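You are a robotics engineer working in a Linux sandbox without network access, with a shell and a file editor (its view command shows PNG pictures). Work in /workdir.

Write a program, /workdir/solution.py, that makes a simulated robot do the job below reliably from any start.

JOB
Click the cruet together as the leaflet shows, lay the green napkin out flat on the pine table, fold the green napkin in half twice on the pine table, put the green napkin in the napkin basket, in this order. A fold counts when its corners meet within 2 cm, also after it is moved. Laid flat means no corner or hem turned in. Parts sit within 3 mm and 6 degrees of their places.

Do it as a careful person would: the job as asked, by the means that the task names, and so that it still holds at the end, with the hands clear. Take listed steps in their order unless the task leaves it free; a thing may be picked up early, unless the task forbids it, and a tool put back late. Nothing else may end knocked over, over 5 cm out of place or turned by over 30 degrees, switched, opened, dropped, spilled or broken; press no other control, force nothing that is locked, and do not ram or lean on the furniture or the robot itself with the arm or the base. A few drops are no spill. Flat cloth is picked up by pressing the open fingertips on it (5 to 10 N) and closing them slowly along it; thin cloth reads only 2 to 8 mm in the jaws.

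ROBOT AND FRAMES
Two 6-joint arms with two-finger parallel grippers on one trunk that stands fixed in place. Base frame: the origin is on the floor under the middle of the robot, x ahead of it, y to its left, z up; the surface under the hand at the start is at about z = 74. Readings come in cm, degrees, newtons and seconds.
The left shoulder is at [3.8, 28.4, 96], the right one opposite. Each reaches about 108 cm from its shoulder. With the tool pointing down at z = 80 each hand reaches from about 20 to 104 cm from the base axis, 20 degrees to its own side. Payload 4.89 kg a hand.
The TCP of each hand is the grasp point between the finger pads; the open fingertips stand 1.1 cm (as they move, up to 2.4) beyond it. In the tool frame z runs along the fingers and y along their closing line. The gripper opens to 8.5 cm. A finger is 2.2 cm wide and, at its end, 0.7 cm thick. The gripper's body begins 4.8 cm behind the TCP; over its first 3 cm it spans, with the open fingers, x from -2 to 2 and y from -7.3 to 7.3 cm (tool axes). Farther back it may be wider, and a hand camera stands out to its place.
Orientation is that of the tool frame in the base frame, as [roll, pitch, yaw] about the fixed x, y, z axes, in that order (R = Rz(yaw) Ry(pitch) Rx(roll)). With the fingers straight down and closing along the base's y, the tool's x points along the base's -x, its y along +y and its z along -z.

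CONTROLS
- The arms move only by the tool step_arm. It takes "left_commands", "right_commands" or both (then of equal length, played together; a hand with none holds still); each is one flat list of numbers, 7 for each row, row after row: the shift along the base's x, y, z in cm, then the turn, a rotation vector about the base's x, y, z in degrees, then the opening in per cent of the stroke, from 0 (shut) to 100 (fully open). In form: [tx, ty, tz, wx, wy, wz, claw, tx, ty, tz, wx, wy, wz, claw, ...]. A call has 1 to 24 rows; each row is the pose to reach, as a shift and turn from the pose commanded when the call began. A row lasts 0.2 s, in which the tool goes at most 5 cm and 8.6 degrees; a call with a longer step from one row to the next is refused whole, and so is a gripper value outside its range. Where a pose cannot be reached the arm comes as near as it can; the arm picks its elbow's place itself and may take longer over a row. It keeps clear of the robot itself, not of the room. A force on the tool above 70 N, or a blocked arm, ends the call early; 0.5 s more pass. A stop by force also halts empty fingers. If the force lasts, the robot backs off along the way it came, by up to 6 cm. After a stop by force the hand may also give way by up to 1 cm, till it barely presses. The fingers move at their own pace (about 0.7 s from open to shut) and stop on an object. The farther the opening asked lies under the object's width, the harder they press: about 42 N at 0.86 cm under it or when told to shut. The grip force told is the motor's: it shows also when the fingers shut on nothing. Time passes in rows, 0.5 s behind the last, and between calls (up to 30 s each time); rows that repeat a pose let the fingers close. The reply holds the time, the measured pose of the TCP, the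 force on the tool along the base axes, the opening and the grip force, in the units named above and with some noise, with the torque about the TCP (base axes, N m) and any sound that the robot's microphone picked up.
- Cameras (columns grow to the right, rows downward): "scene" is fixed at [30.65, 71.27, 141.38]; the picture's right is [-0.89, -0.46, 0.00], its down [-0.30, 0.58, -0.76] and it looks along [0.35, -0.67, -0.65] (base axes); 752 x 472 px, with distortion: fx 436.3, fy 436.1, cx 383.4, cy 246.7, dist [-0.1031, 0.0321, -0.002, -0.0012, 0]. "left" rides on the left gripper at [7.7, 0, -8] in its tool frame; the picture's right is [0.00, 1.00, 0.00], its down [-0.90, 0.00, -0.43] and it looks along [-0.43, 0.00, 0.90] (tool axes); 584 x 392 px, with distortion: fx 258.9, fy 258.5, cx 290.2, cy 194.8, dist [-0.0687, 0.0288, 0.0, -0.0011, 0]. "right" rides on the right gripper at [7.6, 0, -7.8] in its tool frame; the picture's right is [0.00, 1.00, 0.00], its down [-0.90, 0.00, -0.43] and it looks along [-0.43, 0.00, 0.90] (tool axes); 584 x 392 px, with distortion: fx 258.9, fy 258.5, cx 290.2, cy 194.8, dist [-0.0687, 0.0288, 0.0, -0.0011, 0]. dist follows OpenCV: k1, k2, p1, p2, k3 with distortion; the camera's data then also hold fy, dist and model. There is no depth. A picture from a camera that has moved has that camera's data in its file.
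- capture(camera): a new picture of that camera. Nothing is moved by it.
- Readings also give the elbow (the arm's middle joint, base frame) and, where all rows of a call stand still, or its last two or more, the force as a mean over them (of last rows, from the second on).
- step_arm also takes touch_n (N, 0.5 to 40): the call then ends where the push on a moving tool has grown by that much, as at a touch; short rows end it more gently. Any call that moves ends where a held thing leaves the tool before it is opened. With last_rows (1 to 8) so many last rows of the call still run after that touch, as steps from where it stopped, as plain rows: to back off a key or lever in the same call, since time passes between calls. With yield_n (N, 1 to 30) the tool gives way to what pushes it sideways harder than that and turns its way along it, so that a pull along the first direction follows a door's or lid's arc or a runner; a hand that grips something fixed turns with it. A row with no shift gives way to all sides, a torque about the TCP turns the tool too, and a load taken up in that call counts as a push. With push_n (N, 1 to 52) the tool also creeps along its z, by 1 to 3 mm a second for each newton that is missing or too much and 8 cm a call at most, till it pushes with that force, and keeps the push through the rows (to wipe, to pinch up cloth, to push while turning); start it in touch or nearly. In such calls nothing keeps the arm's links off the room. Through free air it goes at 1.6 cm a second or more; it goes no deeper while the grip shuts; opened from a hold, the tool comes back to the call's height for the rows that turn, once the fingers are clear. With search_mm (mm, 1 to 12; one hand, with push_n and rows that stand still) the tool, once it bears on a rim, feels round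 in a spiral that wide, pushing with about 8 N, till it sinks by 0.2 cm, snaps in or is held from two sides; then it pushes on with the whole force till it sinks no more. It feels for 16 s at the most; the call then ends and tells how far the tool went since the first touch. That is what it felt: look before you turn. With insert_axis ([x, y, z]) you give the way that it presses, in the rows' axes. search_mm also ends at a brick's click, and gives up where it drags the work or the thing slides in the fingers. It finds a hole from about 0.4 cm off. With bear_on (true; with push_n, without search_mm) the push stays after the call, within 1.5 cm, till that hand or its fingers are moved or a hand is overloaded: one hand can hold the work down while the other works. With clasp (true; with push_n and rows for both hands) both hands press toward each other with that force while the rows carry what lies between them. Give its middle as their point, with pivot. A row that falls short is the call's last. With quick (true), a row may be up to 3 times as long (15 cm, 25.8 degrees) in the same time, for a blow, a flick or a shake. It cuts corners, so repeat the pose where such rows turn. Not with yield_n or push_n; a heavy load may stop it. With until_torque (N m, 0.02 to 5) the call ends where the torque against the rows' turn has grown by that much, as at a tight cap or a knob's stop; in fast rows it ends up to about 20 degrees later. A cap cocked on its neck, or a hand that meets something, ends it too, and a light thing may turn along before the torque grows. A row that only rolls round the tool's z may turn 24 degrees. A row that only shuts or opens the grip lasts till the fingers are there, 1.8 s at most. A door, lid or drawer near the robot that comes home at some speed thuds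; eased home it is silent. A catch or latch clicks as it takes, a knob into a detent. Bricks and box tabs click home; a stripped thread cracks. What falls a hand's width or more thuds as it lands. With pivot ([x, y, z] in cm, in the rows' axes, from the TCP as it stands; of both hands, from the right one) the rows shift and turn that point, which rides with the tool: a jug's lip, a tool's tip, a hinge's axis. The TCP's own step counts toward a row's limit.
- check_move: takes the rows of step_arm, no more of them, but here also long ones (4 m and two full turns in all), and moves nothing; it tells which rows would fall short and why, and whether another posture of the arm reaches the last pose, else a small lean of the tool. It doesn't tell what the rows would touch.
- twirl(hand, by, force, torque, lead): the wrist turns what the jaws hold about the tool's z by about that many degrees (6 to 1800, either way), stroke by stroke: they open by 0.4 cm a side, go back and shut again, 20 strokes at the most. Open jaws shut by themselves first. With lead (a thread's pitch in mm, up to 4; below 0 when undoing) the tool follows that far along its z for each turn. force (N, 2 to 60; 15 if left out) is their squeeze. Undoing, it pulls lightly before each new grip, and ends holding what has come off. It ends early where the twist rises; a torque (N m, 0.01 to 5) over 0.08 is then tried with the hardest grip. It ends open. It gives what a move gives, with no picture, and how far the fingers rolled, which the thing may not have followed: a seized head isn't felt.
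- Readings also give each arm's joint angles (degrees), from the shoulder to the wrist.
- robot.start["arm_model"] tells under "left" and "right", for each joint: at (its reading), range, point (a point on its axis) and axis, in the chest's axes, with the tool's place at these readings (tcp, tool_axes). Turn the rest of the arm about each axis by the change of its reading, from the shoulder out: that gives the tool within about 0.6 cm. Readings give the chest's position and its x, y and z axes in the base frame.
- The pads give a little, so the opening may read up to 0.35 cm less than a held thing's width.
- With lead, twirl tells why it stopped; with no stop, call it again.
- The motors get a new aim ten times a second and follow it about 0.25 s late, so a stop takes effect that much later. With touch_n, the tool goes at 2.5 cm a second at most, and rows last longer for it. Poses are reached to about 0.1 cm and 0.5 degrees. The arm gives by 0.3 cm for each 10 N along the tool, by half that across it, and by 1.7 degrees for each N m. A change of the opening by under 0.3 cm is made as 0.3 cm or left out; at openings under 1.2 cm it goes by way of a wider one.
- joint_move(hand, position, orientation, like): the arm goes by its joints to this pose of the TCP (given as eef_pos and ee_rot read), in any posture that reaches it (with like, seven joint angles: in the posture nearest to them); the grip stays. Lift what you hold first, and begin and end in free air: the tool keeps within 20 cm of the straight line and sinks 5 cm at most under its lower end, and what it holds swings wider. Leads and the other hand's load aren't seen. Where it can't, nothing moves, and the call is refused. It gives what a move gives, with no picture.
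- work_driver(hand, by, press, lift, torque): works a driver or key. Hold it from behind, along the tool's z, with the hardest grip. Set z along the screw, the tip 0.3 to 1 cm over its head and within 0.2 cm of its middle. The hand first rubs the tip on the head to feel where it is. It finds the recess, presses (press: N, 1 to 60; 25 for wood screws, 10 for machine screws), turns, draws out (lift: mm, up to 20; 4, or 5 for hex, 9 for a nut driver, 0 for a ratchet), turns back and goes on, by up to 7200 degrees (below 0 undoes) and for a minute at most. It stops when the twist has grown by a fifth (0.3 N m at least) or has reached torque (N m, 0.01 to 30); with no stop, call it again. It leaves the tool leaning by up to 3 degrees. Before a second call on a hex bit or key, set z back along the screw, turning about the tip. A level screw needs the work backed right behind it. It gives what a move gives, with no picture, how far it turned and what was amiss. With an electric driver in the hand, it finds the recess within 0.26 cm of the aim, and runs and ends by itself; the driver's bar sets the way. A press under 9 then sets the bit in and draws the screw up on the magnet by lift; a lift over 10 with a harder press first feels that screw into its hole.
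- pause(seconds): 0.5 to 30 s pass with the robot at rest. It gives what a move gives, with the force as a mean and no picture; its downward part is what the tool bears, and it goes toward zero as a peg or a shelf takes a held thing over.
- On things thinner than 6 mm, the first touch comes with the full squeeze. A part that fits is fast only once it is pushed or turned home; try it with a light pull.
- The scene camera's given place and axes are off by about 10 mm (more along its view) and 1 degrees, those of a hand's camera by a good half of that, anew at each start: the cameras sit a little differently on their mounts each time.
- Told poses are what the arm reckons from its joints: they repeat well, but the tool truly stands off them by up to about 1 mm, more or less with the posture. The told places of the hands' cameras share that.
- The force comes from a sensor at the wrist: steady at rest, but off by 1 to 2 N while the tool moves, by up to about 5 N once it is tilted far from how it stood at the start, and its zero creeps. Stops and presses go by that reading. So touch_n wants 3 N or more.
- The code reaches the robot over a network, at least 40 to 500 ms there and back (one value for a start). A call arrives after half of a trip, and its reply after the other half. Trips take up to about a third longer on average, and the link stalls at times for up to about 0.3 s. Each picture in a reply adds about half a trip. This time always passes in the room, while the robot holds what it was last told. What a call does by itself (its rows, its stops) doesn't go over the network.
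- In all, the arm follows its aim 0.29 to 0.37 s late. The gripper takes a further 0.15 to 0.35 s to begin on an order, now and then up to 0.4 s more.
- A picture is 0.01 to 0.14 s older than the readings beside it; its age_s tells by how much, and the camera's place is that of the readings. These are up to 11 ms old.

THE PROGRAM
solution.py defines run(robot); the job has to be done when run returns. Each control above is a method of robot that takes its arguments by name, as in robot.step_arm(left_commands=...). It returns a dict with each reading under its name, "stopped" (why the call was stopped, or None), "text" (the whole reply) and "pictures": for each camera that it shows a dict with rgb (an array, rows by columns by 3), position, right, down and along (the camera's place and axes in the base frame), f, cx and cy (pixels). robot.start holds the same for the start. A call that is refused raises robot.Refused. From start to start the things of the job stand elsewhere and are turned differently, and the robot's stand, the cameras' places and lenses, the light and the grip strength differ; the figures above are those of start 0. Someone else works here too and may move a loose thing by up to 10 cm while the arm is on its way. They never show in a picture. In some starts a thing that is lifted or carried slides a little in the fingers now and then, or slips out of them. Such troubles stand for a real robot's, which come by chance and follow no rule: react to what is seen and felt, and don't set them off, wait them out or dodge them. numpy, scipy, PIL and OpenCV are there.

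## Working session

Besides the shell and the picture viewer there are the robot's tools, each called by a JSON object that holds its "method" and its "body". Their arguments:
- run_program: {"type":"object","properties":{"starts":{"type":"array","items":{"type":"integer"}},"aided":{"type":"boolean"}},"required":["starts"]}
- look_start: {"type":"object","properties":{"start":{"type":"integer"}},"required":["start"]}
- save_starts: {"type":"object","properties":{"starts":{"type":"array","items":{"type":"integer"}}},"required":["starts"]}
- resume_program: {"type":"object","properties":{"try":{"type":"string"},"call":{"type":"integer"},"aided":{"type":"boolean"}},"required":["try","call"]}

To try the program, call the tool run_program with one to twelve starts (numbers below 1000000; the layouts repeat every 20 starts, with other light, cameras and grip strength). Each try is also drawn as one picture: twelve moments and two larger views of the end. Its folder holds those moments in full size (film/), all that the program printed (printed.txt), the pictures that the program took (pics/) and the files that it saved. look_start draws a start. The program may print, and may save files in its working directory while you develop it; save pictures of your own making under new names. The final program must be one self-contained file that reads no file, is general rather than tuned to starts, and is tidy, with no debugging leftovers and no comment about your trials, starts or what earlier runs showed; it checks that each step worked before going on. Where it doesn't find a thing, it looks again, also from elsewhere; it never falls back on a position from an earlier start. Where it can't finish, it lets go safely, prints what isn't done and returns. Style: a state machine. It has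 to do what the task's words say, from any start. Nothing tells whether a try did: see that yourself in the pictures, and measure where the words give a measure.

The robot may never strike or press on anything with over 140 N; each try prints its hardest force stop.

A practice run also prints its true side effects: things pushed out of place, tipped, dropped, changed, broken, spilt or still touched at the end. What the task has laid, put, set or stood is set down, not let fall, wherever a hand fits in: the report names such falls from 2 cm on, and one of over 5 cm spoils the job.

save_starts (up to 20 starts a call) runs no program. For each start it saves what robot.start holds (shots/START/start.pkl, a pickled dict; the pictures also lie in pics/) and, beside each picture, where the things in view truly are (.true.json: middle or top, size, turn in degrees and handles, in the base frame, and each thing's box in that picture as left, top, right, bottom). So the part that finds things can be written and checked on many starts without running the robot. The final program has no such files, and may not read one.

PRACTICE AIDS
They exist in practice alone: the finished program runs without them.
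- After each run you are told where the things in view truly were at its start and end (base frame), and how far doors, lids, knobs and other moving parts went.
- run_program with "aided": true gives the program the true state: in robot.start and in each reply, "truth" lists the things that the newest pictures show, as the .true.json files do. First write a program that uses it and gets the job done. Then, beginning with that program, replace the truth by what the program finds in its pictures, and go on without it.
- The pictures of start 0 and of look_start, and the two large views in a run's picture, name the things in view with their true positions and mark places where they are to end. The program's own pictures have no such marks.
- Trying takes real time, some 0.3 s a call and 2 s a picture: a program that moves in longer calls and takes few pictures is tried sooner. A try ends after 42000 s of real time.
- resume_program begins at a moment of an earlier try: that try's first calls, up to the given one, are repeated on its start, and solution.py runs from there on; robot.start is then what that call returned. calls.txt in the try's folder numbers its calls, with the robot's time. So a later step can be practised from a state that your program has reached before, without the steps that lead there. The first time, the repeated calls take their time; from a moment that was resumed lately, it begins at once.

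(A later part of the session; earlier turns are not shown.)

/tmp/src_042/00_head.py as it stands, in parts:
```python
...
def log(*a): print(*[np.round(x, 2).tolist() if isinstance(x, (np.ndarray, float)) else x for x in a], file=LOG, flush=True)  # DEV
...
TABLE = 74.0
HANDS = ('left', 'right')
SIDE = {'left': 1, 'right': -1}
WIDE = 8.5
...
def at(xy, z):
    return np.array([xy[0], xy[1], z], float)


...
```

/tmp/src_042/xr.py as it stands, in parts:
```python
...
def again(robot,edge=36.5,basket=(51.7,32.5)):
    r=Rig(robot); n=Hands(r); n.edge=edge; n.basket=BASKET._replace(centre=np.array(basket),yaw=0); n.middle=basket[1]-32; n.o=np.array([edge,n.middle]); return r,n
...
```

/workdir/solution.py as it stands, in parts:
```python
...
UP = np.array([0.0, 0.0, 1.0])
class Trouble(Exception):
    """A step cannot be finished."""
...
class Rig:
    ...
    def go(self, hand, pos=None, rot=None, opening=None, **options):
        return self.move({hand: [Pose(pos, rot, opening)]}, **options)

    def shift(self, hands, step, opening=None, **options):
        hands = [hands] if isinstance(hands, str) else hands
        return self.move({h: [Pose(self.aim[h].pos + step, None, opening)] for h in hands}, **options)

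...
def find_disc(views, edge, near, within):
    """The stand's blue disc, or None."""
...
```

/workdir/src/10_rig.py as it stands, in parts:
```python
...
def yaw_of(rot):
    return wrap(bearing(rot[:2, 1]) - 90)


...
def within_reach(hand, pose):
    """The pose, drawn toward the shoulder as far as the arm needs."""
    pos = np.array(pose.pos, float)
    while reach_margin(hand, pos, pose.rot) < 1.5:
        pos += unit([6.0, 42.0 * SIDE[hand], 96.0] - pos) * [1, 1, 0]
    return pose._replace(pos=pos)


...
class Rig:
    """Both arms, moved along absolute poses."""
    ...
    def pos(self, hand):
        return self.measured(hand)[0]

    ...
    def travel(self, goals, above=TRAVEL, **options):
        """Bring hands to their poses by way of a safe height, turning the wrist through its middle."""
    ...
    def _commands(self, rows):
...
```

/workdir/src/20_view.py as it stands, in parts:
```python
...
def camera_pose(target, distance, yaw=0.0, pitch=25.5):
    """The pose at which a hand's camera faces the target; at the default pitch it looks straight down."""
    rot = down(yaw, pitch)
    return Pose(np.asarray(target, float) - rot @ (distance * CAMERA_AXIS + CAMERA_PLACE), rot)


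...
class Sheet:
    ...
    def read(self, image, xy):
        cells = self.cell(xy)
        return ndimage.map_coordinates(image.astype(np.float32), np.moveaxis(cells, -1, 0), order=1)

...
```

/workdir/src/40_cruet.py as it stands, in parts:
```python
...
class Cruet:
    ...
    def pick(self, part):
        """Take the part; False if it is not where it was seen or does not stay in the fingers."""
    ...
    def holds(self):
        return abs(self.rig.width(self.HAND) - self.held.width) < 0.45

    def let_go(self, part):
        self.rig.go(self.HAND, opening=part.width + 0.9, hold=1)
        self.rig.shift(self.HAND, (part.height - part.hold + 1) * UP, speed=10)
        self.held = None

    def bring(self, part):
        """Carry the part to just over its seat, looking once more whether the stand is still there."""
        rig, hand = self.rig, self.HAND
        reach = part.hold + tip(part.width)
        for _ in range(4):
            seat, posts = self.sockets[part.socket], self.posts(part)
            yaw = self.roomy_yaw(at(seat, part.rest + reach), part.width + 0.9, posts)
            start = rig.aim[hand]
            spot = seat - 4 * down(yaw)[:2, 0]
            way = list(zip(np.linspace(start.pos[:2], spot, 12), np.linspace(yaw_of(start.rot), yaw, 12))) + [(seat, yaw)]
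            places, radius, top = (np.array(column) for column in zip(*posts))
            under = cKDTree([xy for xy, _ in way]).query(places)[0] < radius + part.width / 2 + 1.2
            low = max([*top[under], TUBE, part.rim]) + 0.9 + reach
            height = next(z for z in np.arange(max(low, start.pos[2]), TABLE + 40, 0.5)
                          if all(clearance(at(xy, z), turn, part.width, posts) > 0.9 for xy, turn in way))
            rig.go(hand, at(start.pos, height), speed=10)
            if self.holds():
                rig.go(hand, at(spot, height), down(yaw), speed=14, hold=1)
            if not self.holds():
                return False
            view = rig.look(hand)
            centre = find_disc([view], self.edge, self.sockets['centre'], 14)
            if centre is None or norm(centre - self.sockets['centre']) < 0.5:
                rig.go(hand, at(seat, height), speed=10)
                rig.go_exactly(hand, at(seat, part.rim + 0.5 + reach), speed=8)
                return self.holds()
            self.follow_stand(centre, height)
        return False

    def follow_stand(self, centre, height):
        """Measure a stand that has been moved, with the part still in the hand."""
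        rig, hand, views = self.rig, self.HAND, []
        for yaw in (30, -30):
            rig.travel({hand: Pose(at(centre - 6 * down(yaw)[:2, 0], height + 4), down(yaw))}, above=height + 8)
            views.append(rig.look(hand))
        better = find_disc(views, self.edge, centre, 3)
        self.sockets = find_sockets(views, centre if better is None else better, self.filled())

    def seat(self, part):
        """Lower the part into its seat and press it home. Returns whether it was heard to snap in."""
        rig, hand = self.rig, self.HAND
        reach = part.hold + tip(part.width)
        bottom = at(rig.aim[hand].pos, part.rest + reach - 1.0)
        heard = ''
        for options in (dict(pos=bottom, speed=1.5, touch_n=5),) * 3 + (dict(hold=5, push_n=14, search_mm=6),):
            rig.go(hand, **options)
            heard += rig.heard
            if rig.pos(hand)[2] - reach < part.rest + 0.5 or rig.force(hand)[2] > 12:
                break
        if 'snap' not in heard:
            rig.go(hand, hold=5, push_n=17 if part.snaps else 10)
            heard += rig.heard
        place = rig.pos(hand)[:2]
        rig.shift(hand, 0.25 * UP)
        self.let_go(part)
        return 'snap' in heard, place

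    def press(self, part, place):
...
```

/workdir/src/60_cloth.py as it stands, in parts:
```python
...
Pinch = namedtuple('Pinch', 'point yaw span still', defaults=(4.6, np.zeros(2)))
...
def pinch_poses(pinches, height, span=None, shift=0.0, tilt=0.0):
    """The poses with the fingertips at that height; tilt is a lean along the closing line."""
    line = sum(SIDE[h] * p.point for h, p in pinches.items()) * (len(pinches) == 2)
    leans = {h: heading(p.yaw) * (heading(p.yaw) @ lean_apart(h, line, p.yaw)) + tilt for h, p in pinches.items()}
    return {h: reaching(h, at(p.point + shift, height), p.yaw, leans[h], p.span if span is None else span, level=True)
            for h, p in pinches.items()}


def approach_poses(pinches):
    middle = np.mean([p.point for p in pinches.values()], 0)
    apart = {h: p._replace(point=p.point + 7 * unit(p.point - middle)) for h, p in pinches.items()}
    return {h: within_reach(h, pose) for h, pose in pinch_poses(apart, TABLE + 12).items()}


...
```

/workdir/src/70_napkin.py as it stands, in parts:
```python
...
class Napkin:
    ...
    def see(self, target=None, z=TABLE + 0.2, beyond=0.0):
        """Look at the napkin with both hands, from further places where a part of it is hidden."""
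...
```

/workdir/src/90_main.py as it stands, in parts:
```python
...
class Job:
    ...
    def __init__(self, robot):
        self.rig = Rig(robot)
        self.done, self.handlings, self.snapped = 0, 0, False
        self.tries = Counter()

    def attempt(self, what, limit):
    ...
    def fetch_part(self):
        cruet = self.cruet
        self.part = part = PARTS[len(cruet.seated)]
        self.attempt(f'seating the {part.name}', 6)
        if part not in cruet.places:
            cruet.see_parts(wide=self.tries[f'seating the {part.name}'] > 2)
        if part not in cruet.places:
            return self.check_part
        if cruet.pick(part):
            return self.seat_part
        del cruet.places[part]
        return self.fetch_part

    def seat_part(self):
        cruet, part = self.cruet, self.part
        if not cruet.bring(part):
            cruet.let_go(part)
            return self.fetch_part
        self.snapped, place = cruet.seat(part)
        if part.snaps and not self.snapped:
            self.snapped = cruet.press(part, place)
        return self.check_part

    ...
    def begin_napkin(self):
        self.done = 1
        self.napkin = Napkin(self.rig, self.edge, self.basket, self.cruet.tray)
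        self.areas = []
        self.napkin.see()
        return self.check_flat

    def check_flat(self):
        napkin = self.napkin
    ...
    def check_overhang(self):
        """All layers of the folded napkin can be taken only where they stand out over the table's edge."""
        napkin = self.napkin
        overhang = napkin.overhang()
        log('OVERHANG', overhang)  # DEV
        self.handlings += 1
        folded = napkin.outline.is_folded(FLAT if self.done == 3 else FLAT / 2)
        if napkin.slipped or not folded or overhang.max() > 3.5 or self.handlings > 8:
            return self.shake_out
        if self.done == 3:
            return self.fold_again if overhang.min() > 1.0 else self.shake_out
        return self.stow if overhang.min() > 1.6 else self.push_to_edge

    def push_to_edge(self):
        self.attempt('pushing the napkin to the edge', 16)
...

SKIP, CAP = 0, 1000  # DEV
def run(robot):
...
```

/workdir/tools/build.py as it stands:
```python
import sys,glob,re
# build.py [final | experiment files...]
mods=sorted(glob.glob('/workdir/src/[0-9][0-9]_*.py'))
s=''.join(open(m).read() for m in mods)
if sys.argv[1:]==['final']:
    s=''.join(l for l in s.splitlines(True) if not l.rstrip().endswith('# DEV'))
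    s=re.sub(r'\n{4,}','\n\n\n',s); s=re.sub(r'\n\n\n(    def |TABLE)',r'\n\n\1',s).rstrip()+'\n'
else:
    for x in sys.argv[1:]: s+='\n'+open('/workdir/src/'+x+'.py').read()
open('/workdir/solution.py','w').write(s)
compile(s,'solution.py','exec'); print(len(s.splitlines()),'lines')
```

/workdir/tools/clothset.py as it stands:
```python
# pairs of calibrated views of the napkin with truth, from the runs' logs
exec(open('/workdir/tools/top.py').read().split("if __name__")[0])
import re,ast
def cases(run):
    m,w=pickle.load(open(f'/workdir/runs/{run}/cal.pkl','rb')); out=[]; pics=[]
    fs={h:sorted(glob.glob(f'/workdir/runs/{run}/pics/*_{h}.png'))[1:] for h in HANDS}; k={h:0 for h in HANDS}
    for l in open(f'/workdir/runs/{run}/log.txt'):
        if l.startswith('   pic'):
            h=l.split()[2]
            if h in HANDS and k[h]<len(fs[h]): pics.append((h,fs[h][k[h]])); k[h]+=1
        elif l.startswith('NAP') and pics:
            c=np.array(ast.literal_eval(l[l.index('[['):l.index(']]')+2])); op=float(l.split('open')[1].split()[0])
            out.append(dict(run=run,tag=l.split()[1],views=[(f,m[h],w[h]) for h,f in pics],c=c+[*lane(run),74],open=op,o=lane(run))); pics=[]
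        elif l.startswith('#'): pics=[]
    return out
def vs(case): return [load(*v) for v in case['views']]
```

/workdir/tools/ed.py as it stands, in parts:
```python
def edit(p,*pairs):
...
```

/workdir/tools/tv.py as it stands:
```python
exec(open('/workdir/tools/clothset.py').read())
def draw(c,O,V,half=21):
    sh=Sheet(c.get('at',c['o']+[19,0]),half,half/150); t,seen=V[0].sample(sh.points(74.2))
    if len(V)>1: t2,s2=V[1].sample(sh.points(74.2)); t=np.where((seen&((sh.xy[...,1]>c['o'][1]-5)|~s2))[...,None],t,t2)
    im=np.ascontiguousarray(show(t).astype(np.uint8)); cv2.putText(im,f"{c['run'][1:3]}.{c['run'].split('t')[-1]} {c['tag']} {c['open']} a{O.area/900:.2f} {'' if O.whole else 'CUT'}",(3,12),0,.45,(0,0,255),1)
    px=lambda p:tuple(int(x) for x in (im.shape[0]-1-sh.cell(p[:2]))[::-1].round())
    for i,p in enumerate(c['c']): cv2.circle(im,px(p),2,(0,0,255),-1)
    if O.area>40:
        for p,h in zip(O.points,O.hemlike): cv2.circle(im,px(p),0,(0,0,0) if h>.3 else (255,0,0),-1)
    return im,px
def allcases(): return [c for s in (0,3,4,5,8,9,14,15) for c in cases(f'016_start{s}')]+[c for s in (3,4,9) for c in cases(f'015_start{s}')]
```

```bash
cd /workdir && cat > src/x31.py <<'EOF'
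def run(robot):
    r=Rig(robot)
    def chk(tag,*stages):
        o=robot.check_move(**r._commands(stages)); print(tag,o['text'][:700].replace('\n',' | '), {k:v for k,v in o.items() if k not in ('text','pictures','truth')})
    r.travel({h:within_reach(h,camera_pose(at(np.array([81.5,-14.5])+[0,12*SIDE[h]],74),46,0,3))._replace(opening=WIDE) for h in HANDS})
    for tag,a,b,yaw in (('fail',(62.7,-27.7),(84,-28.5),176),('work',(66,-23.7),(88,-22.3),176),('fail2',(62.7,-27.7),(84,-28.5),-4),('far',(60,-35),(80,-40),176),('same',(70,0),(72,-3),90),('rev',(88,-5),(66,-3),0)):
        p={'left':Pinch(np.array(a,float),yaw),'right':Pinch(np.array(b,float),yaw)}
        print(tag,[ (q.pos.round(1),round(yaw_of(q.rot))) for q in approach_poses(p).values()])
        chk(tag,approach_poses(p),pinch_poses(p,TABLE))
EOF
grep -n -B3 -A3 "fell short\|arm" runs/042_start76/log.txt 2>/dev/null | cut -c1-330 | head -40; ls runs | tail -3; ls runs/042_start76 | head
```

```text
459-STATE lay_out 562.8 320
460-GRIPS 39.89 0.97 0.84 [[11.2, -13.6, 86], [32.6, -14.9, 86]]
461-LAY 0 E (3.3, 4.6) 1
462:#321 t=567.2 l [57.57, -24.32, 90.41] F[-0.4, 0.1, -1.0] w4.59 g0.0 r [88.93, -28.89, 90.4] F[-0.4, 0.0, -0.3] w4.65 g0.1  stopped in row 12 (left hand): the arm was blocked (arm near the other arm) 
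463-#322 t=570.5 l [71.24, -1.77, 108.31] F[-1.2, 0.2, -0.9] w8.51 g0.1 r [71.17, -25.79, 108.25] F[0.6, 0.1, 0.2] w8.51 g0.0   
464-   pic 323 left
465-   pic 324 right
--
471-STATE lay_out 570.5 324
472-GRIPS 41.37 0.99 0.83 [[11.3, -13.6, 86], [32.6, -14.9, 86]]
473-LAY 0 E (3.3, 4.6) 1
474:#325 t=574.8 l [57.3, -24.61, 90.2] F[-1.3, 0.1, -1.1] w4.59 g0.0 r [89.09, -28.95, 90.23] F[0.4, 0.0, -0.1] w4.65 g0.0  stopped in row 12 (left hand): the arm was blocked (arm near the other arm) 
475-#326 t=577.9 l [71.28, -1.72, 108.26] F[-0.8, 0.3, -0.4] w8.51 g0.0 r [71.18, -25.79, 108.23] F[0.4, 0.0, 0.8] w8.51 g0.0   
476-   pic 327 left
477-   pic 328 right
--
483-STATE lay_out 577.9 328
484-GRIPS 39.97 0.97 0.84 [[11.2, -13.5, 87], [32.6, -14.9, 87]]
485-LAY 0 E (3.3, 4.6) 1
486:#329 t=582.1 l [57.19, -24.65, 90.18] F[-0.9, -0.6, -1.1] w4.59 g0.1 r [89.17, -28.98, 90.16] F[0.5, 0.1, 0.6] w4.65 g0.1  stopped in row 12 (left hand): the arm was blocked (arm near the other arm) 
487-#330 t=585.2 l [71.2, -1.72, 108.25] F[-0.8, -0.3, -1.1] w8.51 g0.0 r [71.19, -25.8, 108.22] F[0.1, 0.2, 0.4] w8.51 g0.1   
488-   pic 331 left
489-   pic 332 right
--
495-STATE lay_out 585.2 332
496-GRIPS 41.36 0.95 0.78 [[11.2, -13.6, 87], [32.6, -14.9, 87]]
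497-LAY 0 E (3.3, 4.6) 1
498:#333 t=589.5 l [57.62, -23.95, 90.55] F[0.3, -0.5, -0.8] w4.59 g0.0 r [88.68, -28.93, 90.67] F[0.2, 1.0, -0.3] w4.65 g0.0  stopped in row 12 (left hand): the arm was blocked (arm near the other arm) 
499-#334 t=592.6 l [71.18, -1.8, 108.26] F[-0.4, -0.3, -1.5] w8.51 g0.1 r [71.13, -25.84, 108.13] F[-0.5, 0.0, 0.0] w8.51 g0.1   
500-   pic 335 left
501-   pic 336 right
--
507-STATE lay_out 592.6 336
508-GRIPS 40.48 0.99 0.86 [[11.3, -13.6, 85], [32.8, -14.9, 86]]
509-LAY 0 E (3.3, 4.6) 1
510:#337 t=596.8 l [57.68, -24.06, 90.61] F[-0.9, -0.3, -0.6] w4.59 g0.0 r [88.85, -28.77, 90.65] F[-0.3, -0.7, 0.3] w4.65 g0.0  stopped in row 12 (left hand): the arm was blocked (arm near the other arm) 
511-#338 t=599.9 l [71.22, -1.77, 108.27] F[-0.9, -0.4, -1.3] w8.51 g0.0 r [71.21, -25.81, 108.25] F[-0.3, 0.0, 0.3] w8.51 g0.1   
512-   pic 339 left
513-   pic 340 right
--
042_start76
042_start78
042_start79
cal.pkl
calls.txt
film
film.png
log.txt
pics
printed.txt
solution.py
```

```bash
cd /workdir && sed -i "s/,176)/,86)/g; s/(84,-28.5),-4)/(84,-28.5),-94)/" src/x31.py && python3 tools/build.py x31
```

```text
1862 lines
```

{"method": "run_program", "body": {"starts": [76], "aided": true}}

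```text
start 76: the program ran to its end; ended at 3 s after 7 calls; force stops 0; side effects: none; picture: runs/043_start76/film.png
truly, at the start (base frame, cm): cruet stand middle [72.5, -22.0, 75.5], turned 60.0 degrees; cruet salt pot middle [67.0, -48.2, 76.9], turned -81.0 degrees; cruet pepper pot middle [66.0, -41.5, 76.9], turned -81.0 degrees; pick holder middle [74.5, -47.1, 77.1], turned -81.0 degrees; cruet handle middle [73.4, -40.4, 80.4], turned -81.0 degrees; white cruet top middle [58.6, -42.6, 75.1], turned -81.0 degrees; black cruet top middle [59.6, -49.3, 75.1], turned -81.0 degrees; green napkin middle [67.0, -1.8, 75.6], its own corners [[77.2, 1.2, 75.0], [73.3, -9.8, 74.1], [71.8, -9.6, 77.2], [52.0, 3.9, 74.1]], 38% lying open; pine table top [92.5, -30.5, 74.0], turned -90.0 degrees; linen basket top [65.5, 18.8, 74.5], turned -87.0 degrees; napkin basket middle [65.5, 18.8, 76.0], turned -87.0 degrees; cruet tray middle [66.5, -44.8, 75.7], turned -81.0 degrees
truly, at the end (base frame, cm): cruet stand middle [72.5, -22.0, 75.5], turned 60.0 degrees; cruet salt pot middle [67.0, -48.2, 76.9], turned -81.0 degrees; cruet pepper pot middle [66.0, -41.5, 76.9], turned -81.0 degrees; pick holder middle [74.5, -47.1, 77.1], turned -81.0 degrees; cruet handle middle [73.4, -40.4, 80.4], turned -81.0 degrees; white cruet top middle [58.6, -42.6, 75.1], turned -81.0 degrees; black cruet top middle [59.6, -49.3, 75.1], turned -81.0 degrees; green napkin middle [67.0, -1.8, 75.6], its own corners [[77.2, 1.2, 75.0], [73.3, -9.8, 74.1], [71.8, -9.6, 77.2], [52.0, 3.9, 74.1]], 38% lying open; pine table top [92.5, -30.5, 74.0], turned -90.0 degrees; linen basket top [65.5, 18.8, 74.5], turned -87.0 degrees; cruet tray middle [66.5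, -44.8, 75.7], turned -81.0 degrees; napkin basket middle [65.5, 18.8, 76.0], turned -87.0 degrees
fail [(array([ 55.7, -27.4,  88.2]), 86), (array([ 91. , -28.8,  88.2]), 86)]
fail left hand would fall short: row 1 (row 1: the arm would meet the other arm; short by 1.5 cm and 4.0 degrees; another posture of the arm reaches the last pose) | right hand would fall short: row 1 (row 1: the arm would meet the other arm; short by 0.9 cm and 3.0 degrees; another posture of the arm reaches the last pose) {'stopped': None, 'left hand would fall short': 'row 1 (row 1: the arm would meet the other arm; short by 1.5 cm and 4.0 degrees; another posture of the arm reaches the last pose)', 'right hand would fall short': 'row 1 (row 1: the arm would meet the other arm; short by 0.9 cm and 3.0 degrees; another posture of the arm reaches the last pose)'}
work [(array([ 59. , -24.1,  88.2]), 86), (array([ 94.9, -22.4,  88.4]), 86)]
work every row is in reach {'stopped': None, 'every row is in reach': ''}
fail2 [(array([ 55.7, -27.4,  88.2]), -94), (array([ 91. , -28.8,  88.2]), -94)]
fail2 left hand would fall short: row 1 (row 1: the arm would meet the other arm; short by 1.5 cm and 4.0 degrees; another posture of the arm reaches the last pose) | right hand would fall short: row 1 (row 1: the arm would meet the other arm; short by 0.9 cm and 3.0 degrees; another posture of the arm reaches the last pose) {'stopped': None, 'left hand would fall short': 'row 1 (row 1: the arm would meet the other arm; short by 1.5 cm and 4.0 degrees; another posture of the arm reaches the last pose)', 'right hand would fall short': 'row 1 (row 1: the arm would meet the other arm; short by 0.9 cm and 3.0 degrees; another posture of the arm reaches the last pose)'}
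far [(array([ 53.2, -33.3,  88.2]), 86), (array([ 86.8, -41.7,  88.2]), 86)]
far every row is in reach {'stopped': None, 'every row is in reach': ''}
same [(array([66.1,  5.8, 88.2]), 90), (array([75.9, -8.8, 88.2]), 90)]
same every row is in reach {'stopped': None, 'every row is in reach': ''}
rev [(array([93.8, -5.6, 88.4]), 0), (array([59. , -2.4, 88.2]), 0)]
rev right hand would fall short: row 2 (row 2: the arm would meet the other arm; short by 4.5 cm and 0.0 degrees; another posture of the arm reaches the last pose) {'stopped': None, 'right hand would fall short': 'row 2 (row 2: the arm would meet the other arm; short by 4.5 cm and 0.0 degrees; another posture of the arm reaches the last pose)'}
```

```bash
cd /workdir && cat > /tmp/dep.py <<'EOF'
import glob,re,numpy as np
exec(open('/workdir/tools/tv.py').read()) if 0 else None
tip=lambda o: np.sqrt(5.715**2-(o/2-.6)**2)-3.3
P={'salt pot':(3,2.6,75.2),'pepper pot':(3,2.6,75.2),'white top':(3.5,.3,79.3),'black top':(3.5,.3,79.3),'pick holder':(3,2.4,75.2),'handle':(2.2,9.6,75.2)}
res={k:[] for k in P}
for f in sorted(glob.glob('/workdir/runs/042_start*/log.txt')):
    L=open(f).read().split('\n'); part=None
    for i,l in enumerate(L):
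        if l.startswith('hover'): part=next(k for k in P if k in l)
        if l.startswith('STATE seat_part'):
            j=i+1; last=None
            while j<len(L) and not L[j].startswith('STATE'):
                if ('touch_n' in L[j] or 'push_n' in L[j]):
                    m=re.search(r'r \[(.*?)\] F\[(.*?)\] w([\d.]+)',L[j])
                    if m and float(m[3])>1.5: last=(float(m[1].split(',')[2]),float(m[2].split(',')[2]))
                j+=1
            w,h,r=P[part]
            if last: res[part].append((round(last[0]-h-tip(w)-r,2),round(last[1])))
for k,v in res.items(): print(k,v)
EOF
python3 /tmp/dep.py
```

```text
salt pot [(np.float64(0.05), 9), (np.float64(0.03), 11), (np.float64(0.01), 11), (np.float64(0.05), 11), (np.float64(-0.0), 11), (np.float64(-0.04), 10), (np.float64(0.01), 8), (np.float64(0.01), 8), (np.float64(-0.04), 11), (np.float64(0.04), 10), (np.float64(-0.03), 11)]
pepper pot [(np.float64(-0.0), 10), (np.float64(0.04), 9), (np.float64(-0.03), 10), (np.float64(0.03), 11), (np.float64(-0.02), 11), (np.float64(0.06), 11), (np.float64(-0.04), 9), (np.float64(0.02), 11), (np.float64(0.04), 11), (np.float64(-0.04), 10), (np.float64(0.03), 10)]
white top [(np.float64(0.15), 18), (np.float64(-0.05), 17), (np.float64(0.07), 17), (np.float64(0.06), 18), (np.float64(0.08), 17), (np.float64(0.07), 16), (np.float64(0.08), 17), (np.float64(-0.01), 19), (np.float64(0.19), 16), (np.float64(0.09), 17), (np.float64(0.03), 16)]
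black top [(np.float64(0.02), 15), (np.float64(-0.01), 16), (np.float64(-0.02), 16), (np.float64(0.07), 18), (np.float64(-0.05), 16), (np.float64(0.11), 16), (np.float64(0.09), 17), (np.float64(0.0), 18), (np.float64(0.05), 17), (np.float64(0.06), 16), (np.float64(0.02), 1)]
pick holder [(np.float64(-0.07), 9), (np.float64(0.07), 10), (np.float64(0.02), 12), (np.float64(0.04), 9), (np.float64(0.03), 10), (np.float64(0.02), 10), (np.float64(-0.01), 10), (np.float64(0.03), 11), (np.float64(0.06), 9), (np.float64(-0.08), 9), (np.float64(0.02), 9)]
handle [(np.float64(0.19), 16), (np.float64(0.08), 16), (np.float64(0.03), 18), (np.float64(0.16), 16), (np.float64(0.17), 17)]
```

```bash
cd /workdir && cat tools/ed.py && cat > /tmp/e.py <<'EOF'
exec(open('/workdir/tools/ed.py').read())
edit('40_cruet.py',
('''        """Carry the part to just over its seat, looking once more whether the stand is still there."""''',
 '''        """Carry the part to just over its seat, looking once more whether the stand is still there.
        Returns whether the part is still in the fingers."""'''),
('''        for _ in range(4):
            seat, posts''','''        for _ in range(6):
            seat, posts'''),
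('''            self.follow_stand(centre, height)
        return False
''','''            self.follow_stand(centre, height)
        raise Trouble('the cruet stand does not stay in its place')
'''),
('''        better = find_disc(views, self.edge, centre, 3)
''','''        better = find_disc(views, self.edge, centre, 12)
'''),
('''        """Lower the part into its seat and press it home. Returns whether it was heard to snap in."""''',
 '''        """Lower the part and push it home. Returns whether it is as deep as its seat, and whether it was heard to snap in."""'''),
('''        place = rig.pos(hand)[:2]
        rig.shift(hand, 0.25 * UP)
        self.let_go(part)
        return 'snap' in heard, place
''','''        deep = abs(rig.pos(hand)[2] - reach - part.rest) < 0.6
        rig.shift(hand, 0.25 * UP)
        return deep, 'snap' in heard

    def draw_back(self, part):
        """Raise a part that has missed its seat, and measure the stand again."""
        height = part.rim + part.hold + 9
        self.rig.go(self.HAND, at(self.rig.aim[self.HAND].pos, height), speed=8)
        self.follow_stand(self.sockets['centre'], height)
'''))
edit('90_main.py',
('''        self.snapped, place = cruet.seat(part)
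        if part.snaps and not self.snapped:
''','''        self.handlings += 1
        deep, self.snapped = cruet.seat(part)
        if not (deep or self.snapped) and cruet.holds() and self.handlings < 2:
            cruet.draw_back(part)
            return self.seat_part
        place = self.rig.pos(cruet.HAND)[:2]
        cruet.let_go(part)
        if part.snaps and not self.snapped:
'''),
('''        if cruet.pick(part):
            return self.seat_part
''','''        if cruet.pick(part):
            self.handlings = 0
            return self.seat_part
'''),
('''        self.done, self.handlings, self.snapped = 0, 0, False
''','''        self.done, self.handlings, self.snapped = 0, 0, False
        self.areas, self.flaws = [], None
'''),
('''        self.areas = []
        self.napkin.see()
        return self.check_flat

    def check_flat''','''        self.napkin.see()
        return self.check_flat

    def check_flat'''),
('SKIP, CAP = 0, 1000','SKIP, CAP = 0, 1400'))
EOF
python3 /tmp/e.py && python3 tools/build.py && python3 -m pyflakes solution.py 2>/dev/null | head; grep -n "trail()" src/70_napkin.py
```

```text
def edit(p,*pairs):
    p='/workdir/src/'+p; s=open(p).read()
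    for a,b in pairs:
        if isinstance(a,tuple):
            i=s.index(a[0]); j=s.index(a[1],i) if a[1] else len(s); s=s[:i]+b+s[j:]
        else:
            assert s.count(a)==1,(p,a,s.count(a)); s=s.replace(a,b)
    open(p,'w').write(s)
1865 lines
129:            self.trail()
160:            self.trail()
199:            return self.trail()
259:            return self.trail()
270:            return self.trail()
289:            return self.trail()
294:            return self.trail()
301:            return self.trail()
```

```bash
cd /workdir && rm -rf /tmp/src_044 && cp -r src /tmp/src_044
```

```text
(no output)
```

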